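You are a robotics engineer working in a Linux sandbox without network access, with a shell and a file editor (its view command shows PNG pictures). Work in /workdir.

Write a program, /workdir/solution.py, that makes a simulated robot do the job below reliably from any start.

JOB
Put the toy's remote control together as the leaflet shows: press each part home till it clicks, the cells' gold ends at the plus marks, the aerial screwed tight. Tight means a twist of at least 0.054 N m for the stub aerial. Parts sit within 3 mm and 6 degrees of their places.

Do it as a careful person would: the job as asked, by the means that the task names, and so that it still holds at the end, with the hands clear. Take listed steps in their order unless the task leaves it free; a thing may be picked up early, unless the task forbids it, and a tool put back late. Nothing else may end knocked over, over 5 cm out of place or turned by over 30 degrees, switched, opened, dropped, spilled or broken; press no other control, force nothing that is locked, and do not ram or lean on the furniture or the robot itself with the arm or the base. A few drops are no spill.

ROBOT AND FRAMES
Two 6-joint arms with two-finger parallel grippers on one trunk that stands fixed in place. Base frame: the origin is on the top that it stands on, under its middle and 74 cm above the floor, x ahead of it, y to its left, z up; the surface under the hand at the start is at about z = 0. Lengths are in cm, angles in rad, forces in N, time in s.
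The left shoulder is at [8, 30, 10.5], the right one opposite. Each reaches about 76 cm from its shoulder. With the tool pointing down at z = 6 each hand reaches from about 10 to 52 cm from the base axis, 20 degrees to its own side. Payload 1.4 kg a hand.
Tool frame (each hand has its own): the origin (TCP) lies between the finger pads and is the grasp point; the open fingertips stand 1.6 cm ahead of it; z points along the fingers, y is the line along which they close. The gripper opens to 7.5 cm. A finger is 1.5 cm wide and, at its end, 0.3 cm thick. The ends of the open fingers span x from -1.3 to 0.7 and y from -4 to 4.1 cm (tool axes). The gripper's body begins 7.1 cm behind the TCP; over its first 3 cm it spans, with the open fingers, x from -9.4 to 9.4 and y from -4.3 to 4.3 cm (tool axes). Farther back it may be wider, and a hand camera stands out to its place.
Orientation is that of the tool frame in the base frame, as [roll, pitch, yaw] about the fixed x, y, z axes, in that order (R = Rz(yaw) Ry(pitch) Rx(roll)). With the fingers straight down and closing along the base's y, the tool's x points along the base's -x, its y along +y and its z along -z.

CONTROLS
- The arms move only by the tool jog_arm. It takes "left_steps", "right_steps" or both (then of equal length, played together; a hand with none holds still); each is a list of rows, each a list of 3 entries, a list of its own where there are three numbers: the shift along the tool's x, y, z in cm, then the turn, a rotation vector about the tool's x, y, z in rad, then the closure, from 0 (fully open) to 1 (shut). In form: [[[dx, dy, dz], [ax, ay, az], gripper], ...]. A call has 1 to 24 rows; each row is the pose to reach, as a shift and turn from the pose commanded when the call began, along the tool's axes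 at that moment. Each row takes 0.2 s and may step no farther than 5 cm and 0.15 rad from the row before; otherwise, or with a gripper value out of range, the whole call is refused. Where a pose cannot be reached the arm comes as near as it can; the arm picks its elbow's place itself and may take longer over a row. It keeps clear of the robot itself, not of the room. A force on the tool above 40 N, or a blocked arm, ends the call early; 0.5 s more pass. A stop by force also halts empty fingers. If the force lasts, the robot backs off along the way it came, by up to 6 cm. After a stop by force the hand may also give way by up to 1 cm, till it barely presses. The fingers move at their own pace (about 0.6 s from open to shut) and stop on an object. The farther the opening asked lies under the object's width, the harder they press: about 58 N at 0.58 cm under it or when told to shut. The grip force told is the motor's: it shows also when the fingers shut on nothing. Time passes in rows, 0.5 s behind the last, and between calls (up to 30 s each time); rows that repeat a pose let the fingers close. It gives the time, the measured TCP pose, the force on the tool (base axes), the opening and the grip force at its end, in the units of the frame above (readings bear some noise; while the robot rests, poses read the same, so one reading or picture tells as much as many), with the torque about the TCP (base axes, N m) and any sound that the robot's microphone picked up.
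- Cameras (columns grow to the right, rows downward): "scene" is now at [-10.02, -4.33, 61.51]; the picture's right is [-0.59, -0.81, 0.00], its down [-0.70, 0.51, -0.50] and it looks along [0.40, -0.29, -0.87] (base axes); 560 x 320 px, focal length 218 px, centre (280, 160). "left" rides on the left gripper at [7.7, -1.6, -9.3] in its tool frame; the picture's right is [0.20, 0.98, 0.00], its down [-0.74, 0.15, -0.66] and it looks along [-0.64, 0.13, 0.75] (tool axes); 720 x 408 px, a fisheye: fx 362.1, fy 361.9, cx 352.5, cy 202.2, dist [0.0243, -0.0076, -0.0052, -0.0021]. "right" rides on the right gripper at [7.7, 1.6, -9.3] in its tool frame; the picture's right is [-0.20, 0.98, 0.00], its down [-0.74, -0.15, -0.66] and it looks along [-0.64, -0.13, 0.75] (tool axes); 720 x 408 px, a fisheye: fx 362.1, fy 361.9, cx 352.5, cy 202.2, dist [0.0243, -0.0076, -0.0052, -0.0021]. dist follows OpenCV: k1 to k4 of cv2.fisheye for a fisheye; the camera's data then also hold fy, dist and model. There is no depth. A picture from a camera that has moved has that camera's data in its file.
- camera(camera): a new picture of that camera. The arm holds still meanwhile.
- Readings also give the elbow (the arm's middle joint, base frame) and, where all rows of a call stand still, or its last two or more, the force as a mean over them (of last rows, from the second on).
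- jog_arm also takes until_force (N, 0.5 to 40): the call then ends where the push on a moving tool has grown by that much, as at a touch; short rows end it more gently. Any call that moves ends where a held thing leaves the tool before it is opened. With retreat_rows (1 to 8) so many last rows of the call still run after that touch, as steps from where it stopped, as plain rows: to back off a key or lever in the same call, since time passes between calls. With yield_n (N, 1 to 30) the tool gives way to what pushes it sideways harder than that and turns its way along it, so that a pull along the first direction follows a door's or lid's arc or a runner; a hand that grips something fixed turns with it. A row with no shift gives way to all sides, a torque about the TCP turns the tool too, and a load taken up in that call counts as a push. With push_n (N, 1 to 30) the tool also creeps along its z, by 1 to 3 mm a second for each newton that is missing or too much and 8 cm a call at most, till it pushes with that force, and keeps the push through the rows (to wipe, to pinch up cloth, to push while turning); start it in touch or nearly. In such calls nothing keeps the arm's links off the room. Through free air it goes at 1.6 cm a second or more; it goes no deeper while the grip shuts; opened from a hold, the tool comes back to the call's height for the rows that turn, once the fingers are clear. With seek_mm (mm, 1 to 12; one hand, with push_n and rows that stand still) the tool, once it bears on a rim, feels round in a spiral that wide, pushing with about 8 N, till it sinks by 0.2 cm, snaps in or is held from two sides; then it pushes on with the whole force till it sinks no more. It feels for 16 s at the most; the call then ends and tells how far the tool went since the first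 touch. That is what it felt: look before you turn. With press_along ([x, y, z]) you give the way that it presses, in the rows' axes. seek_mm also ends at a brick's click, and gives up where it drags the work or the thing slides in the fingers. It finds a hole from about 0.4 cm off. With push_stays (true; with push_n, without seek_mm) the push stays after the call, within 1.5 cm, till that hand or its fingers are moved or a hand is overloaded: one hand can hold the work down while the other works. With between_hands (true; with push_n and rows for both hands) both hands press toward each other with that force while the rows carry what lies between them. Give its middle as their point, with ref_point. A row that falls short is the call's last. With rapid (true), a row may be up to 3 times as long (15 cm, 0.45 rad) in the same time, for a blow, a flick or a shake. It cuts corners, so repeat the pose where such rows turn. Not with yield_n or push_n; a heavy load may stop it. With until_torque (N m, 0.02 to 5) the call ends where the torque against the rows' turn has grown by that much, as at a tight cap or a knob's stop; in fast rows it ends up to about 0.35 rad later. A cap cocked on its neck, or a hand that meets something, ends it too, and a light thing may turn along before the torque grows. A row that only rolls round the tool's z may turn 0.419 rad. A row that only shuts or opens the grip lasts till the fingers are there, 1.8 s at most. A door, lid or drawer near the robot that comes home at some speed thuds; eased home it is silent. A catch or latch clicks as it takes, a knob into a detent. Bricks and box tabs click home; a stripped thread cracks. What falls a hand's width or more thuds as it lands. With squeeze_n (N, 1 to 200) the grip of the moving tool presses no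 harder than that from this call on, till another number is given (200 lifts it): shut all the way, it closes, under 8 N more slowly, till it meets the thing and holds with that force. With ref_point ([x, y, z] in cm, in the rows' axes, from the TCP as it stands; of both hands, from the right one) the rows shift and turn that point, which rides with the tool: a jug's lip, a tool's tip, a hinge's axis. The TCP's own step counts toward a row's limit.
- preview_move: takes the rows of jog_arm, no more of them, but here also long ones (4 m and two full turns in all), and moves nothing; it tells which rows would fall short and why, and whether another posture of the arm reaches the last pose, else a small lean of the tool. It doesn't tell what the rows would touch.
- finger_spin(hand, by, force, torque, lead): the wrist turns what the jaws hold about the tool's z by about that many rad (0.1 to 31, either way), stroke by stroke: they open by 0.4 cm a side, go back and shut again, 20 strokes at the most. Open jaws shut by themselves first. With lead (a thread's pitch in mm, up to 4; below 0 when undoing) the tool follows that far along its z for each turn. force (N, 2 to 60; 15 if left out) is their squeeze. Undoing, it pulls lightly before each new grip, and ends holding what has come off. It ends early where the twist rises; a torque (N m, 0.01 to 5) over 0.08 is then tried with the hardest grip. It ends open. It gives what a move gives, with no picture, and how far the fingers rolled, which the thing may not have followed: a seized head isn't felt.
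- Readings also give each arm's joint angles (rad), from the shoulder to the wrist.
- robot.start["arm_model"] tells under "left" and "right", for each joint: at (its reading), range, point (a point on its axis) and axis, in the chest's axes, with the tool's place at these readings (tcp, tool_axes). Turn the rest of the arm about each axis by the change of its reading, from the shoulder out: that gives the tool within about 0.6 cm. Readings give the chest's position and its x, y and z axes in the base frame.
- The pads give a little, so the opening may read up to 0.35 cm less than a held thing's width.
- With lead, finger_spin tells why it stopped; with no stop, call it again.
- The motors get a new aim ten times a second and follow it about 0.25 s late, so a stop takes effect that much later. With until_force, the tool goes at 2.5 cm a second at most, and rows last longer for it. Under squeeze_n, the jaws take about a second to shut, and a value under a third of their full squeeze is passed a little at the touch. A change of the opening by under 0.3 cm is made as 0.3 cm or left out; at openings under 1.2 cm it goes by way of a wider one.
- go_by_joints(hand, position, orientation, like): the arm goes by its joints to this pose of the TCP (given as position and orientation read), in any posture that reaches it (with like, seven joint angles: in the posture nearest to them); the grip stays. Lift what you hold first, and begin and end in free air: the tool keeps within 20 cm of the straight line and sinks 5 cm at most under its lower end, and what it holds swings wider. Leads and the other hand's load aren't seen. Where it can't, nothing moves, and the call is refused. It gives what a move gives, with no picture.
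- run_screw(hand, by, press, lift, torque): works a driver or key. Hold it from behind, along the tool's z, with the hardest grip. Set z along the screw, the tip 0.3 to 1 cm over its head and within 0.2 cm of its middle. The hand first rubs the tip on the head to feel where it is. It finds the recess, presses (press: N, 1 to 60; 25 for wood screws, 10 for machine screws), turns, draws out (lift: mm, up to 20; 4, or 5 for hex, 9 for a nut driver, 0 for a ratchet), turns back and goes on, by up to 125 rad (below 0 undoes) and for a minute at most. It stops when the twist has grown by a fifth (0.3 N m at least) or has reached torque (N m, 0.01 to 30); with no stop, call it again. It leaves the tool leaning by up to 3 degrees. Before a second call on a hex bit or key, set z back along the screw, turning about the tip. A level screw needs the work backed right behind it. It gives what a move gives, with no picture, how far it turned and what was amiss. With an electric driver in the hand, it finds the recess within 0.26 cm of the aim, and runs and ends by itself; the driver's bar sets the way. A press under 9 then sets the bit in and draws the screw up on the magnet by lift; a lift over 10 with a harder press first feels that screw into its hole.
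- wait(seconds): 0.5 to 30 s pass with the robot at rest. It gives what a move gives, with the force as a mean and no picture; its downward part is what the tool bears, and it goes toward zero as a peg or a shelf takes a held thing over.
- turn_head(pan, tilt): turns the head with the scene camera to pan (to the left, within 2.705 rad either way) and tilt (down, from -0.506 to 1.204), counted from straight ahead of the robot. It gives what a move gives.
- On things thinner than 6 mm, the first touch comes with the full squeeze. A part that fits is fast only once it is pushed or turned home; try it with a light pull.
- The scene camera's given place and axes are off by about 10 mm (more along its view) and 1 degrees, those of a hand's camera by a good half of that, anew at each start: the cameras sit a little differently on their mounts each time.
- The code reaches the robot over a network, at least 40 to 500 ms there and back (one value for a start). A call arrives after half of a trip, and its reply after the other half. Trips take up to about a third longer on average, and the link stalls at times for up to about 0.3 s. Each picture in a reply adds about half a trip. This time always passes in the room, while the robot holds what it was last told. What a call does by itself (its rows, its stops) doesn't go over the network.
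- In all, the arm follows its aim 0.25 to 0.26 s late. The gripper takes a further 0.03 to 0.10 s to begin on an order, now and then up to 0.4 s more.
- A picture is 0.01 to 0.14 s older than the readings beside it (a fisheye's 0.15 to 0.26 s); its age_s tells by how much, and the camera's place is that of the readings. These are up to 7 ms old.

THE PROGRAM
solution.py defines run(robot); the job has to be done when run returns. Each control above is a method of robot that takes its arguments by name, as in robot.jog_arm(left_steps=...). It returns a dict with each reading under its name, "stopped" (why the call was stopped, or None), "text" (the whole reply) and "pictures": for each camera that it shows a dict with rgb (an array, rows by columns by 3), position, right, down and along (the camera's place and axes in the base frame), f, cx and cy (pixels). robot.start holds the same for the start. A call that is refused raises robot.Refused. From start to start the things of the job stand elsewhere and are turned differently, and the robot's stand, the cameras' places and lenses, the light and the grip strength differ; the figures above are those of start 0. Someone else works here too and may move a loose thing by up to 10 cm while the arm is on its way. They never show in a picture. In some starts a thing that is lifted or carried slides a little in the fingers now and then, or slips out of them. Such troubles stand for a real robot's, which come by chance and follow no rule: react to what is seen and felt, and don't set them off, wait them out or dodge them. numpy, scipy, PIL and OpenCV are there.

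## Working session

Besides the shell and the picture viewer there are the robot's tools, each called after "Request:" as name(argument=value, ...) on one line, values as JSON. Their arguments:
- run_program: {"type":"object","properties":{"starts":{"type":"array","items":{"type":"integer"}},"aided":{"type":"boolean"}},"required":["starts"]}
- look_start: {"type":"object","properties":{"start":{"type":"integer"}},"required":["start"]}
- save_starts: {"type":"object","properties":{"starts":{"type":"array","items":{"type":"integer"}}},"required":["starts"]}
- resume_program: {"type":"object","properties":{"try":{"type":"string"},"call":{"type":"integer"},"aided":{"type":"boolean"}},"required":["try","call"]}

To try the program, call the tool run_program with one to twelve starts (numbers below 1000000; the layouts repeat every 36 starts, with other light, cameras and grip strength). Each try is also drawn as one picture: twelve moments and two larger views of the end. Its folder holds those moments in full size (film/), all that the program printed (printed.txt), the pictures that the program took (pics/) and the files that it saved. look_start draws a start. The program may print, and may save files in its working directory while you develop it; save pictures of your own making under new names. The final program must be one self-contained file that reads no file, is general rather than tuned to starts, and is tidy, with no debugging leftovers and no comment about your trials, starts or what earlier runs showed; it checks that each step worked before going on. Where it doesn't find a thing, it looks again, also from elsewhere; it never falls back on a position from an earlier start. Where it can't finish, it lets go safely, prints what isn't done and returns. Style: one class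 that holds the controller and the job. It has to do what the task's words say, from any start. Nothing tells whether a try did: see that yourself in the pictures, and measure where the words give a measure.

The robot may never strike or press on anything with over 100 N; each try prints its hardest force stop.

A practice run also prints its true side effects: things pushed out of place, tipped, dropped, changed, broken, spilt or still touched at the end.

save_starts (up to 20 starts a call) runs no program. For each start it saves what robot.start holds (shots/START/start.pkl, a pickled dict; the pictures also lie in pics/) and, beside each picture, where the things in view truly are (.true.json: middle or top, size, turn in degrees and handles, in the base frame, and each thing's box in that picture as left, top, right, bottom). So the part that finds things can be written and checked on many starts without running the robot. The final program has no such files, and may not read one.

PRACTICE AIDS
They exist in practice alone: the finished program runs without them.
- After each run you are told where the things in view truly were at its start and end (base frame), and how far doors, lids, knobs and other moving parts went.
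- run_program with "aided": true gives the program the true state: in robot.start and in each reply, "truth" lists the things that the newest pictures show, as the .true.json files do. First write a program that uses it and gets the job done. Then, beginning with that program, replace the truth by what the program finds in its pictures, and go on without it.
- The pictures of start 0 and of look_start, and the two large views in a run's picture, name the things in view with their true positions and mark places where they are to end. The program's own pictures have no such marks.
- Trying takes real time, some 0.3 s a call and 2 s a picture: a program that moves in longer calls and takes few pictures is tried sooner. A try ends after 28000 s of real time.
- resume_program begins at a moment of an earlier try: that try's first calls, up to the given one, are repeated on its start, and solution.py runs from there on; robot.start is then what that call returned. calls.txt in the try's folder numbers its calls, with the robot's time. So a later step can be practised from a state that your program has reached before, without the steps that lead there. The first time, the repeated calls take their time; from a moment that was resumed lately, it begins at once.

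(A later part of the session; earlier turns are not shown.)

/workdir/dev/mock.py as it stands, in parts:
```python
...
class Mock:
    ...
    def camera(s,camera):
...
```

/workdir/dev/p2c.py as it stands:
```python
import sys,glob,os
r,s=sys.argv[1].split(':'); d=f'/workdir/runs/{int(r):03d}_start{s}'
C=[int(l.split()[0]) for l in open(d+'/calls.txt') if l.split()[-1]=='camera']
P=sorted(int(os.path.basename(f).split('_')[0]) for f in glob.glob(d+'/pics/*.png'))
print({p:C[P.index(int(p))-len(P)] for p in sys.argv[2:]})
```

```bash
cd /workdir && cat src/e_motion.py dev/devcls.py; cat dev/ov.sh dev/lg.sh dev/bc.py dev/exs.py
```

```text
# ---------------------------------------------------------------- the controller and the job

TROUBLES = (RuntimeError, ValueError, cv2.error)


class Assembler:
    """Drives the two arms and does the job. A step that goes wrong raises RuntimeError."""

    def __init__(self, robot):
        self.robot = robot
        self.reading = robot.start
        self.random = np.random.default_rng(1)
        self.arms = {}
        for hand in HANDS:
            arm = self.arms[hand] = arm_of(robot.start["arm_model"][hand], np.array(robot.start["chest position"]))
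            arm.hand, arm.closure, arm.held, arm.span, arm.caution, arm.trail = hand, 0.0, None, 0.0, 3.0, []
        self.things = [new_thing(name) for name in LARGE + SMALL]
        self.case, self.rest, self.face = self.things[:3]
        self.sightings, self.groups, self.clicked, self.plus = [], 0, False, np.zeros(2)
        self.shunned, self.busy, self.thread = [], self.arms["right"], None
        self.stand = [(flat(-2, 0), (-5, -5, 0), (5, 5, 2.5)), (flat(-2, 0), (-5, -4.2, 0), (4.2, 4.2, 70))]
        self.fences = [(flat(*arm.points[0, :2]), (-3.3, -10, 0), (3.3, 10, 6.4)) for arm in self.arms.values()]
        self.fences += [(T, np.add(low, 0.8), np.subtract(high, 0.8)) for T, low, high in self.stand]
        self.stand += [(flat(*arm.points[0, :2]), (-3.3, -width, 0), (3.3, width, height))
                       for arm in self.arms.values() for width, height in ((10, 0.35), (3.3, 5))]
        self.room = []

    # ------------------------------------------------------------ where the arms are

    def other(self, arm):
        return self.arms[HANDS[1 - HANDS.index(arm.hand)]]

    def joints(self, arm):
        """The true joint angles as far as they are known: the readings and the fitted offsets."""
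        return backward(arm, shifted(tool_of(self.reading, arm.hand), arm.shift)) + arm.bias

    def tool(self, arm):
        return forward(arm, self.joints(arm))

    def opening(self, arm):
        return self.reading[arm.hand + "_opening"]

    def remote(self):
        """The case and what has been fitted to it."""
        return [self.case] + [t for t in self.things if t.seated is not None]

    def boxes(self, skip=()):
        """Boxes around the things that lie about; till the aerial is found, it may stand anywhere.

        While a part is astray, each solid of the remote has a box of its own.
        """
        boxes, fine = [], any(t.astray for t in self.things)
        for t in self.things:
            if t.pose is not None and t.holder is None and not any(t is s for s in skip):
                apart = fine and (t is self.case or t.seated is not None)
                extents = [bounds([s]) for s in t.kind.solids] if apart else [(t.kind.low, t.kind.high)]
                boxes += [(t.pose, *extent) for extent in extents]
        unknown = any(t.name == "aerial" and t.pose is None for t in self.things)
        return boxes + [(flat(0, 0), (-99, -99, -9), (99, 99, 7))] * unknown

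    def may_lie(self, spots):
        """Tells for each spot whether it is on the table and not taken up by the robot or the leaflet."""
        below = spots * (1, 1, 0) - 5 * EZ
        return (box_gaps(self.room, below) > -2) & (box_gaps([column(*box) for box in self.stand], below) > 0)

    def balls(self, arm, joints, opening=None):
        """Centres and radii of balls around the links and the gripper's body."""
        body, _ = hand_balls(arm.hand, self.opening(arm) if opening is None else opening)
        links, tools = arm_balls(arm, joints)
        return np.concatenate([links, carry_all(tools, body[:, :3])], -2), np.r_[arm.radii, body[:, 3]]

    def clearance(self, arm, joints, opening=None, skip=(), load=True, partner=True):
        """Three gaps for each posture: of the whole arm from the room, of the fingers and load from the parts, and of
        the hand from the fences that the robot keeps around itself, which go by the joints' readings."""
        opening = self.opening(arm) if opening is None else opening
        joints = np.where(np.isnan(joints), arm.home, joints)
        centres, radii = self.balls(arm, joints, opening)
        body, tips = hand_balls(arm.hand, opening)
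        gripper = np.vstack([body[4:], tips[::3]])
        as_read = carry_all(forward(arm, joints - arm.bias), gripper[:, :3]) - arm.shift
        fenced = (box_gaps(self.fences, as_read) - gripper[:, 3]).min(1)
        if load and arm.held is not None:
            part = arm.held.kind
            grid = lattice(np.eye(3), (part.high - part.low) / 2, (4, 1, 1)) + part.middle
            tips = np.vstack([tips, np.c_[carry(arm.held.in_tool, grid), np.zeros(len(grid))]])
        ends = carry_all(forward(arm, joints), tips[:, :3])
        boxes = self.boxes(skip) + self.stand
        moving, sizes = np.concatenate([centres, ends], 1), np.r_[radii, tips[:, 3]]
        hand, upper = len(arm.radii), np.flatnonzero(arm.links < 2)
        gaps = [(box_gaps(self.room, moving) - sizes).min(1) - arm.caution,
                (np.minimum(box_gaps(boxes, centres[:, 3:]), centres[:, 3:, 2]) - radii[3:]).min(1),
                ball_gaps(moving[:, hand:], sizes[hand:], centres[:, upper], radii[upper]) + 0.3,
                (centres[:, hand - 1, :2] - arm.points[0, :2]) @ (1, 1j) * np.exp(-1j * joints[:, 0]) - 6]
        other = self.other(arm)
        others, other_radii = self.balls(other, self.joints(other))
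        if partner:
            other_tips = hand_balls(other.hand, self.opening(other))[1][::3]
            others = np.vstack([others, carry(self.tool(other), other_tips[:, :3])])
            gaps.append(ball_gaps(moving, sizes, others, np.r_[other_radii, other_tips[:, 3]]) - 2.5 - other.caution)
        else:
            gaps.append(ball_gaps(moving, sizes, other.points[1] + np.outer((-1.5, 4, 9), EZ), np.full(3, 7.5)))
        near = (np.minimum(box_gaps(boxes, ends), ends[..., 2] + (len(skip) > 0) * 9) - tips[:, 3]).min(1)
        return np.real(gaps).min(0), near - arm.caution, np.minimum(fenced, gaps[2])

    # ------------------------------------------------------------ moving

    def call(self, control, **arguments):
        try:
            reply = getattr(self.robot, control)(**arguments)
        except self.robot.Refused as refusal:
            raise RuntimeError(f"{control} was refused: {refusal}") from None
        if "left_position" in reply:
            self.reading = reply
        self.clicked |= "snap" in reply["text"] or "click" in reply["text"]
        return reply

    def steps(self, arm, rows):
        return {arm.hand + "_steps": [[row[:3].tolist(), row[3:].tolist(), arm.closure] for row in rows]}

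    def empty(self, arm):
        return self.opening(arm) < arm.span / 2

    def jog(self, arm, rows, must_reach=False, **options):
        """Plays rows of twists along the tool's axes; tells whether they ran to their end."""
        reply = self.call("jog_arm", **self.steps(arm, rows), **options)
        self.busy, short, lost = arm, "out of reach" in reply["text"], "left the tool" in str(reply["stopped"])
        for hand in self.arms.values():
            if hand.held is not None and hand.closure == 1 and (lost or self.empty(hand)):
                raise RuntimeError(f"the {hand.held.name} has slipped out")
        if short and must_reach:
            raise RuntimeError("a pose is out of reach")
        return not (short or reply["stopped"])

    def play(self, arm, path, stride=3.5, **options):
        """Follows a dense path of true joint angles that begins where the arm is."""
        poses = forward(arm, path - arm.bias)
        start, rows = poses[0], paced(poses, stride)
        while rows:
            if not self.jog(arm, [offset(start, row) for row in rows[:24]], **options):
                return False
            start, rows = rows[:24][-1], rows[24:]
        return True

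    def move(self, arm, goal, stride=2.0, within=0.25, **options):
        """Moves the tool straight to a pose and corrects what the readings show it has missed."""
        for _ in range(4):
            miss = offset(self.tool(arm), goal)
            count = int(max(np.linalg.norm(miss[:3]), 20 * np.linalg.norm(miss[3:]))) + 1
            path = backward(arm, glide(self.tool(arm), goal, count))
            if leeway(arm, path).min() < -0.01:
                raise RuntimeError("a pose is out of reach")
            if not self.play(arm, np.vstack([self.joints(arm), path]), stride, **options):
                return False
            miss = offset(self.tool(arm), goal)
            if np.linalg.norm(miss[:3]) < within and np.linalg.norm(miss[3:]) < 0.03:
                break
        return True

    def rise(self, arm, height, back=False):
        """Lifts the tool or draws it back by up to that much, as far as the arm reaches."""
        for _ in range(2):
            start = self.tool(arm)
            lifts = glide(start, within_reach(arm, withdrawn(start, height, back)), 12)
            count = int(np.cumprod(leeway(arm, backward(arm, lifts)) > 0).sum())
            if not count or self.move(arm, lifts[count - 1], within=0.6):
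                return

    def route(self, arm, goal, margin):
        """A joint path to the goal that keeps clear, found among the arm's latest postures and random ones."""
        start = self.joints(arm)
        at_ends = self.clearance(arm, np.array([start, goal]))
        needs = [min(gaps.min() - 0.3, most) for gaps, most in zip(at_ends, margin)]

        def free(postures):
            return np.all([gaps >= need for gaps, need in zip(self.clearance(arm, postures), needs)], 0)

        def between(a, b):
            return np.linspace(a, b, int(np.max(abs(b - a) * (25, 25, 20, 12, 12, 8))) + 3)

        if free(between(start, goal)).all():
            return between(start, goal)
        shares = np.clip(self.random.uniform(-0.3, 1.3, (400, 1)), 0, 1)
        scatter = self.random.normal(size=(400, 6)) * self.random.uniform(0.1, 1, (400, 1))
        nodes = start + shares * (goal - start) + scatter * (0.4, 0.5, 0.5, 0.4, 0.2, 0.6)
        nodes = np.vstack(arm.trail + [nodes[(leeway(arm, nodes) > 0.04) & (nodes[:, 2] > 0.7)]])
        nodes = np.vstack([start, goal, nodes[free(nodes)][:80]])
        costs = np.linalg.norm((nodes[:, None] - nodes) * (1, 1, 1, 0.6, 0.6, 0.3), axis=2) + 0.1
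        checked = {}
        for _ in range(400):
            before = dijkstra(costs, indices=1, return_predecessors=True)[1]
            if before[0] < 0:
                break
            legs = [(0, before[0])]
            while legs[-1][1] != 1:
                legs.append((legs[-1][1], before[legs[-1][1]]))
            for a, b in legs:
                if (a, b) not in checked:
                    checked[a, b] = free(between(nodes[a], nodes[b])).all()
                if not checked[a, b]:
                    costs[a, b] = costs[b, a] = 0
                    break
            else:
                return np.vstack([between(nodes[a], nodes[b]) for a, b in legs])
        return None

    def way(self, arm, goal):
        path = self.route(arm, goal, (3.0, 2.5, 3.2))
        return self.route(arm, goal, (1.2, 1.0, 1.5)) if path is None else path

    def go(self, arm, goal):
        """Takes the arm through free air to true joint angles."""
        for _ in range(3):
            path = self.way(arm, goal)
            if path is not None and self.play(arm, path):
                arm.trail = (list(path[::-4]) + arm.trail)[:20]
                return
            self.rise(arm, 2)
        raise RuntimeError(f"the {arm.hand} arm finds no way")

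    def make_room(self, arm, postures):
        """Folds the other arm away if it stands near any of these postures."""
        other = self.other(arm)
        centres, radii = self.balls(arm, np.asarray(postures))
        centres, radii = centres.reshape(-1, 3), np.tile(radii, len(centres))
        if other.held is not None or ball_gaps(*self.balls(other, self.joints(other)), centres, radii) > 9:
            return
        parks = np.array([(yaw, swing, bend, 1.0, PI / 2, 0) for yaw in np.arange(-1.4, 1.5, 0.2)
                          for swing, bend in ((-0.7, 2.1), (-0.3, 1.7), (0.0, 1.6))])
        room, near, _ = self.clearance(other, parks)
        gaps = np.minimum(ball_gaps(*self.balls(other, parks), centres, radii), 16)
        merits = gaps + 6 * np.minimum(room, 3) + 6 * np.minimum(near, 3) - 2 * abs(parks[:, 0])
        self.go(other, parks[merits.argmax()])

    def travel(self, arm, goal):
        joints = backward(arm, goal)
        if leeway(arm, joints) < 0:
            raise RuntimeError("a pose is out of reach")
        self.make_room(arm, np.linspace(self.joints(arm), joints, 4))
        self.go(arm, joints)

    def set_opening(self, arm, opening):
        arm.closure = float(np.clip(1 - opening / 7.5, 0, 1))
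        return self.jog(arm, [np.zeros(6)])

    def grip(self, arm, force):
        arm.closure = 1.0
        self.jog(arm, [np.zeros(6)], squeeze_n=force)
        self.jog(arm, [np.zeros(6)] * 2)
        arm.span = self.opening(arm)


import pickle, time, traceback, os
np.set_printoptions(suppress=True, linewidth=200, precision=2)
TN = {'remote control case': 'case', 'parts rest': 'rest', 'circuit board': 'board', 'lever switch': 'lying switch', 'horn button': 'button', 'radio module': 'module',
      'face cover': 'face cover', 'lever knob': 'knob', 'stub aerial': 'aerial', 'battery cell': 'cell', 'battery cover': 'battery cover'}
LOG = open('log.txt', 'w')
def log(*a):
    print(*a, file=LOG); LOG.flush()
def fmt(T): return np.r_[T[:3, 3], np.degrees(Rotation.from_matrix(T[:3, :3]).as_euler('xyz'))].round(2).tolist()
def tw(o): return f'{o[:3].round(2).tolist()} {np.degrees(o[3:]).round(1).tolist()}'
def freeze(d):
    idx = lambda x, L: None if x is None else [t is x for t in L].index(True)
    ts = [Rec(**dict(vars(t), kind=None, place=idx(t.place, PLACES))) for t in d.things]
    arms = {h: Rec(**dict(vars(a), held=idx(a.held, d.things))) for h, a in d.arms.items()}
    st = {k: v for k, v in vars(d).items() if k not in ('robot', 'things', 'case', 'rest', 'face', 'arms', 'picture', 'reading', 'shots', 'dropped')}
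    st.update(things=ts, arms=arms, busy=d.busy.hand, reading={k: v for k, v in d.reading.items() if k not in ('pictures', 'arm_model')})
    return st
def thaw(d, st):
    vars(d).update(st)
    for t in d.things: t.kind = KINDS[t.name]; t.place = None if t.place is None else PLACES[t.place]
    for a in d.arms.values(): a.held = None if a.held is None else d.things[a.held]
    d.case, d.rest, d.face = d.things[:3]; d.busy = d.arms[vars(d).get('busy', 'right')]; vars(d).setdefault('shunned', []); vars(d).setdefault('thread', None)
    for t in d.things:
        for k, v in dict(handled=t.place is not None, stuck=False, tumbled=False, astray=False, pushes=0).items(): vars(t).setdefault(k, v)
    for a in d.arms.values(): vars(a).setdefault('span', d.opening(a) if a.held else 0); vars(a).setdefault('trail', [])
    for a in d.arms.values():
        if 'shift' not in vars(a):
            a.shift = np.zeros(3); e = np.diag(np.r_[OFFSETS, .15, .15, .2]); e[6:, :6] = -jacobian(a, a.home, a.tool[:3, 3])[:3] * OFFSETS; a.prior = e @ e.T; a.spread = np.diag(np.r_[np.zeros(6), [.01] * 3]) + np.pad(a.spread, (0, 3)); d.old = True
    if 'fences' not in vars(d):
        d.fences = [(flat(*arm.points[0, :2]), (-3.3, -10, 0), (3.3, 10, 6.4)) for arm in d.arms.values()] + [(T, np.add(low, 0.8), np.subtract(high, 0.8)) for T, low, high in d.stand[:2]]
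    return d
class Enough(Exception): pass
class Dev(Assembler):
    limit = 1900; calls = 0; dropped = None; truth = []; pressing = False; pressed = -9; step = 0; skipping = 0; stop_after = 99
    def call(self, control, **a):
        if self.calls > self.limit: raise Enough()
        try: r = super().call(control, **a)
        finally: self.calls += 1
        if control == 'camera':
            self.picture = r['pictures'][a['camera']]; self.truth = r.get('truth', [])
            if self.dropped is not None and self.dropped.pose is not None:
                c = [t for t in self.truth if TN.get(t['name'], '#').endswith(upright(self.dropped.name)) and np.linalg.norm(self.dropped.pose[:2, 3] - t['centre'][:2]) < 12]
                if c: log('   LANDED', [(t['centre'], t['foot_top_z'], t['yaw'], t['tilt']) for t in c]); self.dropped = None
        else:
            extra = [l for l in r['text'].split('\n') if not l.startswith(('t:', 'stops so far', 'left_', 'right_', 'chest', 'head', 'left joints', 'right joints'))]
            if extra or r['stopped']: log('   !!', f'c{self.calls}', r['stopped'], extra)
        return r
    def grip(self, arm, force):
        super().grip(arm, force); r = self.reading; self.gripped = r['t']; log('   grip', f'c{self.calls}', self.opening(arm), r[arm.hand + '_gripper_force'], r[arm.hand + '_ft_force']); return r
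    def snap(self, arm):
        shot = super().snap(arm); shot.n = self.calls
        pickle.dump(dict(picture=dict(self.picture, rgb=None), hand=arm.hand,  state=freeze(self)), open(f'snap{self.calls:03d}.pkl', 'wb'))
        return shot
    def terr(self, thing):
        c = [t for t in self.truth if TN.get(t['name'], '#').endswith(upright(thing.name))]
        if not c: return ''
        mid = carry(thing.pose, (thing.kind.high + thing.kind.low) / 2)
        t = min(c, key=lambda t: np.linalg.norm(mid[:2] - t['centre'][:2])); e = mid[:2] - t['centre'][:2]
        return f'e{np.linalg.norm(e):.1f}' + (' WRONG' if np.linalg.norm(e) > 3 and thing.name not in LARGE or np.linalg.norm(e) > 5 else '')
    def locate(self, shot, thing, *a, **k):
        t0 = time.process_time(); r = super().locate(shot, thing, *a, **k)
        if r is not None or thing.pose is not None:
            log(f' loc {shot.n} {shot.arm.hand[0]} {thing.name}', None if r is None else f'q{r.quality:.2f} s{r.score:.2f} n{r.count} {fmt(thing.pose)} {self.terr(thing)}', f'{time.process_time() - t0:.1f}s')
        if r is not None: pickle.dump((thing.name, [t.name for t in self.things if t.fast] if thing is self.case else None, r.pose), open(f'fit{shot.n:03d}.pkl', 'ab'))
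        return r
    def measure_held(self, shot, *a, **k):
        r = super().measure_held(shot, *a, **k); p = shot.arm.held
        log(f' held {shot.n} {p.name} {a} q{r.quality:.2f} s{r.score:.2f} n{r.count} d', tw(np.kron(np.eye(2), p.in_tool[:3, :3]) @ offset(p.in_tool, shot.arm.mount @ r.pose)), 'open', self.opening(shot.arm))
        pickle.dump((p.name, None, r.pose), open(f'fit{shot.n:03d}.pkl', 'ab'))
        return r
    def sticks(self, arm):
        r = super().sticks(arm); log('   sticks', r, self.truth_rel(arm.held.name)); return r
    def sits(self, part, seat):
        r = super().sits(part, seat); log('   sits', r, self.truth_rel(part.name)); return r
    def truth_rel(self, name):
        c = [t for t in self.truth if t['name'] == 'remote control case']
        if not c: return None
        C = inverse(flat(*c[0]['centre'][:2], 0, np.radians(c[0]['yaw'])))
        out = [(carry(C, t['centre']).round(2).tolist(), t['foot_top_z'], round(float(wrap(t['yaw'] - c[0]['yaw'], 360))), t['tilt']) for t in self.truth if TN.get(t['name'], '').endswith(upright(name))]
        return [o for o in out if np.linalg.norm(o[0][:2]) < 8]
    def get(self, name, k=0): return [t for t in self.things if t.name == name][k]
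    def trace(self, what, value):
        log('  ', what, f'c{self.calls}', tw(value) if isinstance(value, np.ndarray) and value.shape == (6,) else str(value).replace('np.float64', '').replace('array', ''))
        if what == 'TROUBLE' and 'slipped' in str(value):
            arm = [a for a in self.arms.values() if a.held][0]; self.dropped = arm.held; log('   SLIP', arm.held.name, fmt(self.tool(arm) @ arm.held.in_tool), 'since grip', round(self.reading['t'] - self.gripped, 1))
        if what == 'TROUBLE' and len(self.shunned) >= 7: raise Enough()
        if what == 'TROUBLE':
            log('      at', ' < '.join(f'{f.name}:{f.lineno}' for f in traceback.extract_tb(value.__traceback__)[::-1] if f.name not in ('attempt',)))
    def tune(self, arm):
        super().tune(arm); log('   bias', f'c{self.calls}', np.degrees(arm.bias).round(1), arm.shift.round(1), np.degrees(np.sqrt(np.diag(arm.spread)[:6])).round(2))
    def state(self, arm, tag):
        r = self.reading; h = arm.hand
        rel = inverse(self.case.pose) @ self.tool(arm) @ arm.held.in_tool if arm.held else inverse(self.case.pose) @ self.tool(arm) @ pose((0, 0, TIP))
        log('  ', tag, f'c{self.calls}', *np.round(fmt(rel), 2), 'F', *r[h + '_ft_force'], 'o', r[h + '_opening'])
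    def compare(self, arm, seat, *a):
        m = super().compare(arm, seat, *a)
        if self.pressed == self.calls - 1: self.state(arm, 'TAP'); log('      truth', self.truth_rel(arm.held.name))
        return m
    def shove(self, *a):
        super().shove(*a); self.call('camera', camera=self.busy.hand); log('   shoved', f'c{self.calls}', self.busy.hand, self.truth_rel('battery cover'))
    def regrip(self, arm):
        super().regrip(arm); log('   regrip', self.truth_rel('aerial'), fmt(self.case.pose))
    def checkpoint(self):
        pickle.dump(freeze(self), open(f'state{self.calls}.pkl', 'wb'))
    def touch(self, arm, *a, **k):
        r = super().touch(arm, *a, **k); self.pressed = self.calls; self.state(arm, f'touch'); return r
    def press(self, arm, *a, **k):
        self.pressing = True
        try: return super().press(arm, *a, **k)
        finally: self.pressing = False; self.pressed = self.calls
    def jog(self, arm, *a, **k):
        r = super().jog(arm, *a, **k)
        if self.pressing: self.state(arm, 'press')
        return r
    def attempt(self, step, *a):
        if self.skipping: self.skipping -= 1; return
        if self.step > self.stop_after: return
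        self.checkpoint(); c, t0 = self.calls, time.process_time(); name = a[0].name if a and hasattr(a[0], 'name') else step.__name__
        log('STEP', self.step, name, 'CHECKPOINT', self.calls)
        super().attempt(step, *a); self.step += 1
        log('DONE', name, f'calls {self.calls - c} cpu {time.process_time() - t0:.0f} t {self.reading["t"]:.0f}', self.truth_rel(name) if a and hasattr(a[0], 'name') else '')
        if self.step > 10: log('   ALSO', self.truth_rel('face cover'), self.truth_rel('knob'), [(t['foot_top_z'], t['tilt']) for t in self.truth if t['name'] == 'remote control case'])
STATE = None
def make(robot):
    if STATE is None: return Dev(robot)
    import base64, zlib
    key = lambda s: sum(np.abs(np.subtract(s['reading'][h + '_position'], robot.start[h + '_position'])).sum() for h in HANDS) if 'left_position' in robot.start else abs(s['reading']['t'] - robot.start.get('t', 0))
    d = thaw(Dev.__new__(Dev), min([pickle.loads(zlib.decompress(base64.b64decode(s))) for s in STATE], key=key)); d.robot = robot; d.skipping = d.step
    return d
def run(robot, stop_after=99):
    d = make(robot); d.stop_after = stop_after
    try: d.work()
    except Enough: log('ENOUGH'); print('ENOUGH')
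    except Exception: log(traceback.format_exc()); print('CRASH')
    log('END', d.calls)
#!/bin/bash
# overview of a batch
for d in /workdir/runs/$(printf %03d $1)_start${2:-*}; do echo "== ${d##*_start}: $(grep -c . $d/printed.txt)"; awk '/^STEP/{step=$2":"$3} /TROUBLE/{c=$2; $1="";$2=""; k=step $0; if(k!=last){if(last!="")print "  ",first,last,"x" n; n=0; first=c}; last=k; n++} /SLIP|LANDED|Error/{print substr($0,1,150)} END{if(last!="")print "  ",first,last,"x" n}' $d/log.txt; done
#!/bin/sh
# lg.sh run [extra grep -v pattern] [width]
cat /workdir/runs/$(printf %03d ${1%%:*})_start${1##*:}/log.txt | cut -c1-${3:-200} | grep -v "^    [a-zA-Z~ ]*[~^]\| loc .*q0.[6-9].*[0-9]\] *\(e[0-9.]*\)\? [0-9.]*s$\| held .*q0.[5-9]\|   miss\|^cam .*True${2:+\|$2}"
import glob,re,sys
rows=[]
for f in sorted(sum([glob.glob(f'/workdir/runs/{int(r):03d}_start*/log.txt') for r in sys.argv[1:]],[])):
    s=open(f).read()
    if 'STEP 16' not in s: continue
    L=s[s.index('STEP 16'):].split('\n'); taps=[]; touch=None; snap=False; hand=''
    for l in L:
        w=l.split()
        if not w: continue
        if w[0]=='plan' and touch is None: hand=w[4][1]
        if w[0]=='TAP' and touch is None: taps.append([float(v) for v in w[2:8]])
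        if w[0]=='tips' and touch is None: touch=0
        if w[0]=='touch' and touch==0: touch=[float(v) for v in w[2:5]]
        if 'snap' in l and touch: snap=True
        if w[0] in('TROUBLE','DONE') and touch: break
    if taps and touch:
        t=taps[-1]; yaw=(t[5]+90)%180-90
        rows.append((touch[2],f"{f.split('/')[3]} {hand} n{len(taps)} x{t[0]:5.2f} y{t[1]+1.9:5.2f} z{t[2]:.2f} pitch{t[4]:4.1f} yaw{yaw:5.2f} | {touch[2]:.2f} {'ok' if snap else 'FAIL'}"))
for r in sorted(rows): print(r[1])
# exs.py run:start snap ... -> /tmp/sN.pkl
import pickle,sys,types
exec(open('/workdir/dev/replay.py').read())
for k,spec in enumerate(sys.argv[1:]):
    r,s,i=spec.split(':'); pickle.dump(pickle.load(open(f'{rundir(r+":"+s)}/snap{int(i):03d}.pkl','rb'))['state'],open(f'/tmp/s{k}.pkl','wb'))
```

```bash
cd /workdir && sed -n '885,1000p' runs/061_start183/calls.txt | cut -c1-150 | awk '{printf "%s | ", $0; if (NR%1==0) print ""}' | cut -c1-130 | head -120; ls runs | tail -8; cat runs/065*/printed.txt | head
```

```text
885 1461.1 s jog_arm | 
886 1461.4 s camera | 
887 1465.2 s jog_arm | 
888 1465.5 s camera | 
889 1469.3 s jog_arm | 
890 1469.6 s camera | 
891 1473.4 s jog_arm | 
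892 1475.4 s jog_arm | 
893 1475.7 s camera | 
894 1477.3 s jog_arm | 
895 1478.3 s jog_arm | 
896 1479.3 s jog_arm | 
897 1480.3 s jog_arm | 
898 1481.5 s jog_arm | 
899 1483.1 s jog_arm | 
900 1483.4 s camera | 
901 1485.5 s jog_arm | 
902 1486.9 s jog_arm | 
903 1487.2 s camera | 
904 1489.0 s jog_arm | 
905 1492.2 s jog_arm | 
906 1492.5 s camera | 
907 1496.4 s jog_arm | 
908 1496.7 s camera | 
909 1499.4 s jog_arm | 
910 1501.4 s jog_arm | 
911 1503.4 s jog_arm | 
912 1505.0 s jog_arm | 
913 1507.7 s jog_arm | 
914 1508.0 s camera | 
915 1510.6 s jog_arm | 
916 1516.0 s jog_arm | 
917 1519.6 s jog_arm | 
918 1519.9 s camera | 
919 1521.7 s jog_arm | 
920 1522.8 s jog_arm | 
921 1523.8 s jog_arm | 
922 1524.1 s camera | 
923 1525.7 s jog_arm | 
924 1526.7 s jog_arm | 
925 1528.6 s jog_arm | 
926 1529.7 s jog_arm | 
927 1530.8 s jog_arm | 
928 1531.8 s jog_arm | 
929 1532.8 s jog_arm | 
930 1534.0 s jog_arm | 
931 1535.2 s jog_arm | 
932 1536.8 s jog_arm | 
933 1541.0 s jog_arm | 
934 1542.6 s jog_arm | 
935 1543.6 s jog_arm | 
936 1545.6 s jog_arm | 
937 1547.6 s jog_arm | 
938 1548.8 s jog_arm | 
939 1550.4 s jog_arm | 
940 1551.3 s jog_arm | 
941 1553.8 s jog_arm | 
942 1554.1 s camera | 
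943 1555.8 s jog_arm | 
944 1558.9 s jog_arm | 
945 1562.5 s jog_arm | 
946 1562.8 s camera | 
947 1564.6 s jog_arm | 
948 1565.6 s jog_arm | 
949 1565.8 s camera | 
950 1567.4 s jog_arm | 
951 1568.5 s jog_arm | 
952 1570.5 s jog_arm | 
953 1571.5 s jog_arm | 
954 1572.5 s jog_arm | 
955 1573.5 s jog_arm | 
956 1574.7 s jog_arm | 
957 1575.9 s jog_arm | 
958 1577.5 s jog_arm | 
959 1583.4 s jog_arm | 
960 1583.6 s camera | 
961 1585.3 s jog_arm | 
962 1585.6 s camera | 
963 1590.9 s jog_arm | 
964 1591.2 s camera | 
965 1596.3 s jog_arm | 
966 1596.6 s camera | 
967 1601.8 s jog_arm | 
968 1603.8 s jog_arm | 
969 1605.8 s jog_arm | 
970 1606.1 s camera | 
971 1609.1 s jog_arm | 
972 1610.1 s jog_arm | 
973 1611.1 s jog_arm | 
974 1612.1 s jog_arm | 
975 1613.3 s jog_arm | 
976 1614.9 s jog_arm | 
977 1615.2 s camera | 
978 1616.9 s jog_arm | 
979 1618.3 s jog_arm | 
980 1618.6 s camera | 
981 1620.4 s jog_arm | 
982 1623.6 s jog_arm | 
983 1623.9 s camera | 
984 1627.8 s jog_arm | 
985 1628.1 s camera | 
986 1630.8 s jog_arm | 
987 1632.8 s jog_arm | 
988 1634.8 s jog_arm | 
989 1636.4 s jog_arm | 
990 1637.6 s jog_arm | 
991 1642.8 s jog_arm | 
992 1643.0 s camera | 
993 1644.7 s jog_arm | 
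994 1646.9 s jog_arm | 
995 1647.2 s camera | 
996 1648.9 s jog_arm | 
997 1649.2 s camera | 
998 1651.0 s jog_arm | 
999 1652.0 s jog_arm | 
1000 1653.0 s jog_arm | 
061_start191
062_start183
062_start184
062_start187
062_start191
063_start183
064_start183
065_start183
('face cover', [20.6, 1.7, 1.9], [1.2, 2.7], -25.0, 0)
('lever knob', [16.8, 3.4, 3.9], [3.3, 4.5], -123.0, 0)
('lever knob', [24.3, -0.1, 3.9], [3.3, 4.5], -18.0, 0)
('lever switch', [16.8, 3.4, 2.7], [1.4, 4.1], -26.0, 0)
('lever switch', [24.2, -0.1, 2.7], [1.4, 4.1], 64.0, 0)
('remote control case', [20.0, 0.6, 1.7], [0.0, 3.4], -25.0, 0)
```

```bash
cd /workdir && grep -h "ALSO" runs/062_start*/log.txt | cut -c1-200 | head -30; ls runs/06[345]*
```

```text
   ALSO [([0.02, 1.17, 1.9], [1.2, 2.7], 0, 0)] [] [([0.0, 3.4], 0)]
   ALSO [([0.02, 1.17, 1.9], [1.2, 2.7], 0, 0)] [([4.16, 1.18, 3.9], [3.3, 4.5], -4, 0)] [([0.0, 3.4], 0)]
   ALSO [([0.02, 1.17, 1.9], [1.2, 2.7], 0, 0)] [([4.16, 1.18, 3.9], [3.3, 4.5], -4, 0), ([-4.03, 1.1, 3.9], [3.3, 4.5], -177, 0)] [([0.0, 3.4], 0)]
   ALSO [([0.05, 1.21, 1.9], [1.2, 2.7], 0, 0)] [([4.17, 1.13, 3.9], [3.3, 4.5], -5, 0), ([-4.11, 1.19, 3.9], [3.3, 4.5], -178, 0)] [([0.0, 3.4], 0)]
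   ALSO [([-0.01, 1.21, 1.9], [1.2, 2.7], 1, 0)] [([4.15, 1.22, 3.9], [3.3, 4.5], -4, 0), ([-4.08, 1.16, 3.9], [3.3, 4.5], -177, 0)] [([0.0, 3.4], 0)]
   ALSO [([-0.01, 1.21, 1.9], [1.2, 2.7], 1, 0)] [([4.11, 1.12, 3.9], [3.3, 4.5], -4, 0), ([-4.12, 1.07, 3.9], [3.3, 4.5], -177, 0)] [([0.0, 3.4], 0)]
   ALSO [([-0.01, 1.21, 1.9], [1.2, 2.7], 1, 0)] [([4.11, 1.12, 3.9], [3.3, 4.5], -4, 0), ([-4.12, 1.07, 3.9], [3.3, 4.5], -177, 0)] [([0.0, 3.4], 0)]
   ALSO [([-0.02, 1.17, 1.9], [1.2, 2.7], 0, 0)] [] [([0.0, 3.4], 0)]
   ALSO [([-0.02, 1.17, 1.9], [1.2, 2.7], 0, 0)] [([4.01, 1.15, 3.9], [3.3, 4.5], -126, 0)] [([0.0, 3.4], 0)]
   ALSO [([-0.02, 1.17, 1.9], [1.2, 2.7], 0, 0)] [([-4.1, 1.1, 3.9], [3.3, 4.5], -90, 0), ([4.1, 1.1, 3.9], [3.3, 4.5], -126, 0)] [([0.0, 3.4], 0)]
   ALSO [([0.03, 1.21, 1.9], [1.2, 2.7], 0, 0)] [([-4.13, 1.12, 3.9], [3.3, 4.5], -90, 0), ([4.1, 1.11, 3.9], [3.3, 4.5], -126, 0)] [([0.0, 3.4], 0)]
   ALSO [([-0.01, 1.21, 1.9], [1.2, 2.7], 0, 0)] [([4.02, 1.17, 3.9], [3.3, 4.5], -126, 0)] [([0.0, 3.4], 0)]
   ALSO [([-0.03, 1.21, 1.9], [1.2, 2.7], 0, 0)] [([-4.1, 1.09, 3.9], [3.3, 4.5], -90, 0), ([4.05, 1.1, 3.9], [3.3, 4.5], -126, 0)] [([0.0, 3.4], 0)]
   ALSO [([-0.03, 1.21, 1.9], [1.2, 2.7], 0, 0)] [([-4.1, 1.09, 3.9], [3.3, 4.5], -90, 0), ([4.09, 1.2, 3.9], [3.3, 4.5], -126, 0)] [([0.0, 3.4], 0)]
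   ALSO [([0.0, 1.2, 1.9], [1.2, 2.7], 0, 0)] [([3.0, 7.1, 0.6], [0.0, 1.2], 58, 0)] [([0.0, 3.4], 0)]
   ALSO [([0.0, 1.2, 1.9], [1.2, 2.7], 0, 0)] [([4.1, 1.1, 3.9], [3.3, 4.5], 61, 0)] [([0.0, 3.4], 0)]
   ALSO [([0.0, 1.2, 1.9], [1.2, 2.7], 0, 0)] [([4.1, 1.1, 3.9], [3.3, 4.5], 61, 0), ([-4.1, 1.1, 3.9], [3.3, 4.5], -12, 0)] [([0.0, 3.4], 0)]
   ALSO [([0.09, 1.21, 1.9], [1.2, 2.7], 0, 0)] [([4.11, 1.16, 3.9], [3.3, 4.5], 60, 0), ([-4.02, 1.15, 3.9], [3.3, 4.5], -13, 0)] [([0.0, 3.4], 0)]
   ALSO [([-0.05, 1.2, 1.9], [1.2, 2.7], 0, 0)] [([4.08, 1.21, 3.9], [3.3, 4.5], 61, 0), ([-4.08, 1.21, 3.9], [3.3, 4.5], -12, 0)] [([0.0, 3.4], 0)]
   ALSO [([-0.05, 1.2, 1.9], [1.2, 2.7], 0, 0)] [([4.1, 1.11, 3.9], [3.3, 4.5], 60, 0), ([-4.08, 1.21, 3.9], [3.3, 4.5], -13, 0)] [([0.0, 3.4], 0)]
   ALSO [([-0.05, 1.2, 1.9], [1.2, 2.7], 0, 0)] [([4.08, 1.21, 3.9], [3.3, 4.5], 61, 0), ([-4.17, 1.1, 3.9], [3.3, 4.5], -12, 0)] [([0.0, 3.4], 0)]
   ALSO [([-0.04, 1.2, 1.9], [1.2, 2.7], 0, 0)] [] [([0.0, 3.4], 0)]
   ALSO [([0.06, 1.2, 1.9], [1.2, 2.7], 0, 0)] [([4.17, 1.18, 3.9], [3.3, 4.5], -56, 0)] [([0.0, 3.4], 0)]
   ALSO [([0.06, 1.2, 1.9], [1.2, 2.7], 0, 0)] [([4.17, 1.18, 3.9], [3.3, 4.5], -56, 0), ([-4.04, 1.21, 3.9], [3.3, 4.5], 114, 0)] [([0.0, 3.4], 0)]
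   ALSO [([0.02, 1.22, 1.9], [1.2, 2.7], 0, 0)] [([4.1, 1.22, 3.9], [3.3, 4.5], -56, 0), ([-4.06, 1.22, 3.9], [3.3, 4.5], 114, 0)] [([0.0, 3.4], 0)]
   ALSO [([0.0, 1.22, 1.9], [1.2, 2.7], 0, 0)] [([4.1, 1.15, 3.9], [3.3, 4.5], -56, 0), ([-4.08, 1.15, 3.9], [3.3, 4.5], 114, 0)] [([0.0, 3.4], 0)]
   ALSO [([0.08, 1.16, 1.9], [1.2, 2.7], 0, 0)] [([4.1, 1.15, 3.9], [3.3, 4.5], -56, 0), ([-4.08, 1.15, 3.9], [3.3, 4.5], 114, 0)] [([0.0, 3.4], 0)]
runs/063_start183:
calls.txt
film
film.png
pics
printed.txt
solution.py

runs/064_start183:
calls.txt
film
film.png
pics
printed.txt
solution.py

runs/065_start183:
calls.txt
film
film.png
pics
printed.txt
solution.py
```

```bash
cd /workdir && cp runs/065_start183/solution.py dev/probe.py && cat dev/probe.py && cp dev/probe.py solution.py && python dev/p2c.py 61:183 200 210 220 230 240 250 260 270 280 290 300; ls runs/061_start183/pics | tail -3
```

```text
def run(robot):
    seen = set()
    for cam in ('right', 'left', 'scene'):
        r = robot.camera(camera=cam)
        for t in r.get('truth', []):
            if any(k in t['name'] for k in ('case', 'knob', 'face', 'switch')): seen.add(str((t['name'], t['centre'], t['foot_top_z'], t['yaw'], t['tilt'])))
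    print('\n'.join(sorted(seen)))
979_left.png
983_left.json
983_left.pngTraceback (most recent call last):
  File "/workdir/dev/p2c.py", line 5, in <module>
    print({p:C[P.index(int(p))-len(P)] for p in sys.argv[2:]})
               ~~~~~~~^^^^^^^^
ValueError: 210 is not in list
```

Request:
resume_program(try="runs/061_start183", call=914, aided=true)

```text
start 183: the program ran to its end; ended at 1510 s after 3 calls; force stops 0; side effects: none; picture: runs/066_start183/film.png
truly, at the start (base frame, cm): remote control case middle [28.4, -9.0, 1.7], turned 103.0 degrees; horn button middle [35.4, -23.2, 0.9], turned 109.0 degrees; battery cell middle [33.7, 15.8, 0.7], turned 147.0 degrees; battery cell middle [45.8, 15.3, 0.7], turned 71.0 degrees; circuit board middle [23.7, 23.2, 2.0], turned -69.0 degrees; lever switch middle [29.7, -21.1, 1.0], turned -51.0 degrees; lever switch middle [21.8, 2.4, 1.0], turned -39.0 degrees; radio module middle [36.7, -27.6, 0.5], turned -155.0 degrees; face cover middle [25.3, -36.3, 0.7], turned 93.0 degrees; lever knob middle [20.9, -14.3, 0.6], turned -11.0 degrees; stub aerial middle [20.3, 14.6, 4.2], turned -69.0 degrees; battery cover middle [39.6, -8.9, 0.6], turned 66.0 degrees; parts rest middle [21.1, 21.1, 0.8], turned -69.0 degrees; remote control leaflet middle [61.0, -0.7, 13.3], turned -89.0 degrees; core pin holder middle [31.0, 71.5, 1.0], turned -90.0 degrees
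truly, at the end (base frame, cm): remote control case middle [20.3, 0.6, 1.7], turned -26.0 degrees; horn button middle [20.8, 1.7, 2.2], turned -17.0 degrees; battery cell middle [21.9, -2.3, 1.4], turned -26.0 degrees; battery cell middle [45.8, 15.3, 0.7], turned 71.0 degrees; lever switch middle [24.5, -0.1, 2.7], turned 63.0 degrees; face cover middle [20.8, 1.7, 2.0], turned -26.0 degrees; lever knob middle [24.5, -0.1, 3.9], turned -19.0 degrees; lever knob middle [17.1, 3.5, 4.1], turned -124.0 degrees; stub aerial middle [26.9, -1.3, 6.3], turned 16.0 degrees; battery cover middle [39.6, -8.9, 0.6], turned 66.0 degrees; parts rest middle [21.1, 21.1, 0.8], turned -69.0 degrees; remote control leaflet middle [61.0, -0.7, 13.3], turned -89.0 degrees
('face cover', [20.8, 1.7, 2.0], [1.2, 2.9], -26.0, 1)
('lever knob', [17.1, 3.5, 4.1], [3.5, 4.7], -124.0, 1)
('lever knob', [24.5, -0.1, 3.9], [3.3, 4.5], -19.0, 1)
('lever switch', [24.5, -0.1, 2.7], [1.4, 4.1], 63.0, 0)
('remote control case', [20.3, 0.6, 1.7], [0.0, 3.4], -26.0, 0)
```

Request:
resume_program(try="runs/061_start183", call=900, aided=true)

```text
start 183: the program ran to its end; ended at 1485 s after 3 calls; force stops 0; side effects: none; picture: runs/067_start183/film.png
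truly, at the start (base frame, cm): remote control case middle [28.4, -9.0, 1.7], turned 103.0 degrees; horn button middle [35.4, -23.2, 0.9], turned 109.0 degrees; battery cell middle [33.7, 15.8, 0.7], turned 147.0 degrees; battery cell middle [45.8, 15.3, 0.7], turned 71.0 degrees; circuit board middle [23.7, 23.2, 2.0], turned -69.0 degrees; lever switch middle [29.7, -21.1, 1.0], turned -51.0 degrees; lever switch middle [21.8, 2.4, 1.0], turned -39.0 degrees; radio module middle [36.7, -27.6, 0.5], turned -155.0 degrees; face cover middle [25.3, -36.3, 0.7], turned 93.0 degrees; lever knob middle [20.9, -14.3, 0.6], turned -11.0 degrees; stub aerial middle [20.3, 14.6, 4.2], turned -69.0 degrees; battery cover middle [39.6, -8.9, 0.6], turned 66.0 degrees; parts rest middle [21.1, 21.1, 0.8], turned -69.0 degrees; remote control leaflet middle [61.0, -0.7, 13.3], turned -89.0 degrees; core pin holder middle [31.0, 71.5, 1.0], turned -90.0 degrees
truly, at the end (base frame, cm): remote control case middle [20.3, 0.6, 1.7], turned -26.0 degrees; horn button middle [20.8, 1.7, 2.2], turned -17.0 degrees; battery cell middle [21.9, -2.3, 1.9], turned -26.0 degrees; battery cell middle [45.8, 15.3, 0.7], turned 71.0 degrees; lever switch middle [24.5, -0.1, 2.7], turned 63.0 degrees; face cover middle [20.8, 1.7, 2.0], turned -26.0 degrees; lever knob middle [24.5, -0.1, 3.9], turned -19.0 degrees; lever knob middle [17.1, 3.5, 4.1], turned -124.0 degrees; stub aerial middle [26.9, -1.3, 6.3], turned 16.0 degrees; battery cover middle [39.6, -8.9, 0.6], turned 66.0 degrees; parts rest middle [21.1, 21.1, 0.8], turned -69.0 degrees; remote control leaflet middle [61.0, -0.7, 13.3], turned -89.0 degrees
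('face cover', [20.8, 1.7, 2.0], [1.2, 2.9], -26.0, 1)
('lever knob', [17.1, 3.5, 4.1], [3.5, 4.7], -124.0, 1)
('lever knob', [24.5, -0.1, 3.9], [3.3, 4.5], -19.0, 1)
('lever switch', [17.1, 3.5, 2.7], [1.4, 4.1], -27.0, 0)
('lever switch', [24.5, -0.1, 2.7], [1.4, 4.1], 63.0, 0)
('remote control case', [20.3, 0.6, 1.7], [0.0, 3.4], -26.0, 0)
```

Request:
resume_program(try="runs/061_start183", call=886, aided=true)

```text
start 183: the program ran to its end; ended at 1463 s after 3 calls; force stops 0; side effects: rc cell0 is still touched; picture: runs/068_start183/film.png
truly, at the start (base frame, cm): remote control case middle [28.4, -9.0, 1.7], turned 103.0 degrees; horn button middle [35.4, -23.2, 0.9], turned 109.0 degrees; battery cell middle [33.7, 15.8, 0.7], turned 147.0 degrees; battery cell middle [45.8, 15.3, 0.7], turned 71.0 degrees; circuit board middle [23.7, 23.2, 2.0], turned -69.0 degrees; lever switch middle [29.7, -21.1, 1.0], turned -51.0 degrees; lever switch middle [21.8, 2.4, 1.0], turned -39.0 degrees; radio module middle [36.7, -27.6, 0.5], turned -155.0 degrees; face cover middle [25.3, -36.3, 0.7], turned 93.0 degrees; lever knob middle [20.9, -14.3, 0.6], turned -11.0 degrees; stub aerial middle [20.3, 14.6, 4.2], turned -69.0 degrees; battery cover middle [39.6, -8.9, 0.6], turned 66.0 degrees; parts rest middle [21.1, 21.1, 0.8], turned -69.0 degrees; remote control leaflet middle [61.0, -0.7, 13.3], turned -89.0 degrees; core pin holder middle [31.0, 71.5, 1.0], turned -90.0 degrees
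truly, at the end (base frame, cm): remote control case middle [20.0, 0.6, 1.7], turned -25.0 degrees; battery cell middle [22.0, -2.4, 4.0], turned -26.0 degrees; battery cell middle [45.8, 15.3, 0.7], turned 71.0 degrees; lever switch middle [24.2, -0.1, 2.7], turned 64.0 degrees; face cover middle [20.6, 1.7, 1.9], turned -25.0 degrees; lever knob middle [24.3, -0.1, 3.9], turned -18.0 degrees; stub aerial middle [26.7, -1.3, 6.3], turned 17.0 degrees; battery cover middle [39.6, -8.9, 0.6], turned 66.0 degrees; parts rest middle [21.1, 21.1, 0.8], turned -69.0 degrees; remote control leaflet middle [61.0, -0.7, 13.3], turned -89.0 degrees
('face cover', [20.6, 1.7, 1.9], [1.2, 2.7], -25.0, 0)
('lever knob', [16.8, 3.4, 3.9], [3.3, 4.5], -123.0, 0)
('lever knob', [24.3, -0.1, 3.9], [3.3, 4.5], -18.0, 0)
('lever switch', [16.8, 3.4, 2.7], [1.4, 4.1], -26.0, 0)
('lever switch', [24.2, -0.1, 2.7], [1.4, 4.1], 64.0, 0)
('remote control case', [20.0, 0.6, 1.7], [0.0, 3.4], -25.0, 0)
```

Request:
resume_program(try="runs/061_start183", call=894, aided=true)

```text
start 183: the program ran to its end; ended at 1479 s after 3 calls; force stops 0; side effects: rc cell0 is still touched; picture: runs/069_start183/film.png
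truly, at the start (base frame, cm): remote control case middle [28.4, -9.0, 1.7], turned 103.0 degrees; horn button middle [35.4, -23.2, 0.9], turned 109.0 degrees; battery cell middle [33.7, 15.8, 0.7], turned 147.0 degrees; battery cell middle [45.8, 15.3, 0.7], turned 71.0 degrees; circuit board middle [23.7, 23.2, 2.0], turned -69.0 degrees; lever switch middle [29.7, -21.1, 1.0], turned -51.0 degrees; lever switch middle [21.8, 2.4, 1.0], turned -39.0 degrees; radio module middle [36.7, -27.6, 0.5], turned -155.0 degrees; face cover middle [25.3, -36.3, 0.7], turned 93.0 degrees; lever knob middle [20.9, -14.3, 0.6], turned -11.0 degrees; stub aerial middle [20.3, 14.6, 4.2], turned -69.0 degrees; battery cover middle [39.6, -8.9, 0.6], turned 66.0 degrees; parts rest middle [21.1, 21.1, 0.8], turned -69.0 degrees; remote control leaflet middle [61.0, -0.7, 13.3], turned -89.0 degrees; core pin holder middle [31.0, 71.5, 1.0], turned -90.0 degrees
truly, at the end (base frame, cm): remote control case middle [20.2, 0.5, 1.7], turned -26.0 degrees; battery cell middle [21.9, -2.4, 1.9], turned -26.0 degrees; battery cell middle [45.8, 15.3, 0.7], turned 71.0 degrees; lever switch middle [24.3, -0.2, 2.7], turned 64.0 degrees; face cover middle [20.7, 1.6, 1.9], turned -25.0 degrees; lever knob middle [24.4, -0.2, 3.9], turned -18.0 degrees; stub aerial middle [26.8, -1.3, 6.3], turned 17.0 degrees; battery cover middle [39.6, -8.9, 0.6], turned 66.0 degrees; parts rest middle [21.1, 21.1, 0.8], turned -69.0 degrees; remote control leaflet middle [61.0, -0.7, 13.3], turned -89.0 degrees
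('face cover', [20.7, 1.6, 1.9], [1.2, 2.7], -25.0, 0)
('lever knob', [24.4, -0.2, 3.9], [3.3, 4.5], -18.0, 0)
('lever switch', [24.3, -0.2, 2.7], [1.4, 4.1], 64.0, 0)
('remote control case', [20.2, 0.5, 1.7], [0.0, 3.4], -26.0, 0)
```

```bash
cd /workdir && cat > dev/probe.py <<'E'
def run(robot):
    seen = set()
    print({k: v for k, v in robot.start.items() if k.endswith(('opening', 'force', 'position', 'orientation')) and 'chest' not in k})
    for cam in ('right', 'left', 'scene'):
        r = robot.camera(camera=cam)
        for t in r.get('truth', []):
            if any(k in t['name'] for k in ('case', 'knob', 'face', 'cell')): seen.add(str((t['name'], t['centre'], t['foot_top_z'], t['yaw'], t['tilt'])))
    print('\n'.join(sorted(seen)))
E
cp dev/probe.py solution.py
```

```text
(no output)
```

Request:
resume_program(try="runs/061_start183", call=897, aided=true)

```text
start 183: the program ran to its end; ended at 1482 s after 3 calls; force stops 0; side effects: rc cell0 is still touched; picture: runs/070_start183/film.png
truly, at the start (base frame, cm): remote control case middle [28.4, -9.0, 1.7], turned 103.0 degrees; horn button middle [35.4, -23.2, 0.9], turned 109.0 degrees; battery cell middle [33.7, 15.8, 0.7], turned 147.0 degrees; battery cell middle [45.8, 15.3, 0.7], turned 71.0 degrees; circuit board middle [23.7, 23.2, 2.0], turned -69.0 degrees; lever switch middle [29.7, -21.1, 1.0], turned -51.0 degrees; lever switch middle [21.8, 2.4, 1.0], turned -39.0 degrees; radio module middle [36.7, -27.6, 0.5], turned -155.0 degrees; face cover middle [25.3, -36.3, 0.7], turned 93.0 degrees; lever knob middle [20.9, -14.3, 0.6], turned -11.0 degrees; stub aerial middle [20.3, 14.6, 4.2], turned -69.0 degrees; battery cover middle [39.6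, -8.9, 0.6], turned 66.0 degrees; parts rest middle [21.1, 21.1, 0.8], turned -69.0 degrees; remote control leaflet middle [61.0, -0.7, 13.3], turned -89.0 degrees; core pin holder middle [31.0, 71.5, 1.0], turned -90.0 degrees
truly, at the end (base frame, cm): remote control case middle [20.1, 0.4, 1.7], turned -26.0 degrees; battery cell middle [21.8, -2.5, 1.9], turned -26.0 degrees; battery cell middle [45.8, 15.3, 0.7], turned 71.0 degrees; lever switch middle [24.3, -0.3, 2.7], turned 64.0 degrees; face cover middle [20.6, 1.5, 1.9], turned -25.0 degrees; lever knob middle [24.3, -0.3, 3.9], turned -19.0 degrees; stub aerial middle [26.8, -1.4, 6.3], turned 17.0 degrees; battery cover middle [39.6, -8.9, 0.6], turned 66.0 degrees; parts rest middle [21.1, 21.1, 0.8], turned -69.0 degrees; remote control leaflet middle [61.0, -0.7, 13.3], turned -89.0 degrees
{'left_position': [25.79, 29.95, 19.59], 'left_orientation': [3.138, 0.691, 3.098], 'left_ft_force': [0.1, -0.2, 0.3], 'left_opening': 2.45, 'left_gripper_force': 0.1, 'right_position': [21.57, -2.21, 2.89], 'right_orientation': [-2.986, -0.021, -0.444], 'right_ft_force': [-0.1, -0.3, -1.1], 'right_opening': 1.27, 'right_gripper_force': 53.7}
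('battery cell', [21.8, -2.5, 1.9], [1.1, 2.7], -26.0, 3)
('battery cell', [45.8, 15.3, 0.7], [0.0, 1.4], 71.0, 0)
('face cover', [20.6, 1.5, 1.9], [1.2, 2.7], -25.0, 0)
('lever knob', [24.3, -0.3, 3.9], [3.3, 4.5], -19.0, 0)
('remote control case', [20.1, 0.4, 1.7], [0.0, 3.4], -26.0, 0)
```

Request:
resume_program(try="runs/061_start183", call=898, aided=true)

```text
start 183: the program ran to its end; ended at 1483 s after 3 calls; force stops 0; side effects: none; picture: runs/071_start183/film.png
truly, at the start (base frame, cm): remote control case middle [28.4, -9.0, 1.7], turned 103.0 degrees; horn button middle [35.4, -23.2, 0.9], turned 109.0 degrees; battery cell middle [33.7, 15.8, 0.7], turned 147.0 degrees; battery cell middle [45.8, 15.3, 0.7], turned 71.0 degrees; circuit board middle [23.7, 23.2, 2.0], turned -69.0 degrees; lever switch middle [29.7, -21.1, 1.0], turned -51.0 degrees; lever switch middle [21.8, 2.4, 1.0], turned -39.0 degrees; radio module middle [36.7, -27.6, 0.5], turned -155.0 degrees; face cover middle [25.3, -36.3, 0.7], turned 93.0 degrees; lever knob middle [20.9, -14.3, 0.6], turned -11.0 degrees; stub aerial middle [20.3, 14.6, 4.2], turned -69.0 degrees; battery cover middle [39.6, -8.9, 0.6], turned 66.0 degrees; parts rest middle [21.1, 21.1, 0.8], turned -69.0 degrees; remote control leaflet middle [61.0, -0.7, 13.3], turned -89.0 degrees; core pin holder middle [31.0, 71.5, 1.0], turned -90.0 degrees
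truly, at the end (base frame, cm): remote control case middle [20.3, 0.6, 1.7], turned -26.0 degrees; battery cell middle [21.9, -2.3, 1.9], turned -26.0 degrees; battery cell middle [45.8, 15.3, 0.7], turned 71.0 degrees; lever switch middle [24.5, -0.1, 2.7], turned 63.0 degrees; face cover middle [20.8, 1.7, 2.0], turned -26.0 degrees; lever knob middle [24.5, -0.1, 3.9], turned -19.0 degrees; stub aerial middle [26.9, -1.3, 6.3], turned 16.0 degrees; battery cover middle [39.6, -8.9, 0.6], turned 66.0 degrees; parts rest middle [21.1, 21.1, 0.8], turned -69.0 degrees; remote control leaflet middle [61.0, -0.7, 13.3], turned -89.0 degrees
{'left_position': [25.79, 29.95, 19.59], 'left_orientation': [3.138, 0.691, 3.098], 'left_ft_force': [0.1, -0.2, 0.3], 'left_mean force': [0.09, -0.59, 0.26], 'left_opening': 2.45, 'left_gripper_force': 0.1, 'right_position': [21.57, -2.18, 3.02], 'right_orientation': [-2.985, -0.021, -0.434], 'right_ft_force': [-0.7, -0.5, 0.1], 'right_mean force': [-0.53, -0.55, -0.02], 'right_opening': 1.67, 'right_gripper_force': 0.1}
('battery cell', [21.9, -2.3, 1.9], [1.1, 2.7], -26.0, 4)
('battery cell', [45.8, 15.3, 0.7], [0.0, 1.4], 71.0, 0)
('face cover', [20.8, 1.7, 2.0], [1.2, 2.9], -26.0, 1)
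('lever knob', [24.5, -0.1, 3.9], [3.3, 4.5], -19.0, 1)
('remote control case', [20.3, 0.6, 1.7], [0.0, 3.4], -26.0, 0)
```

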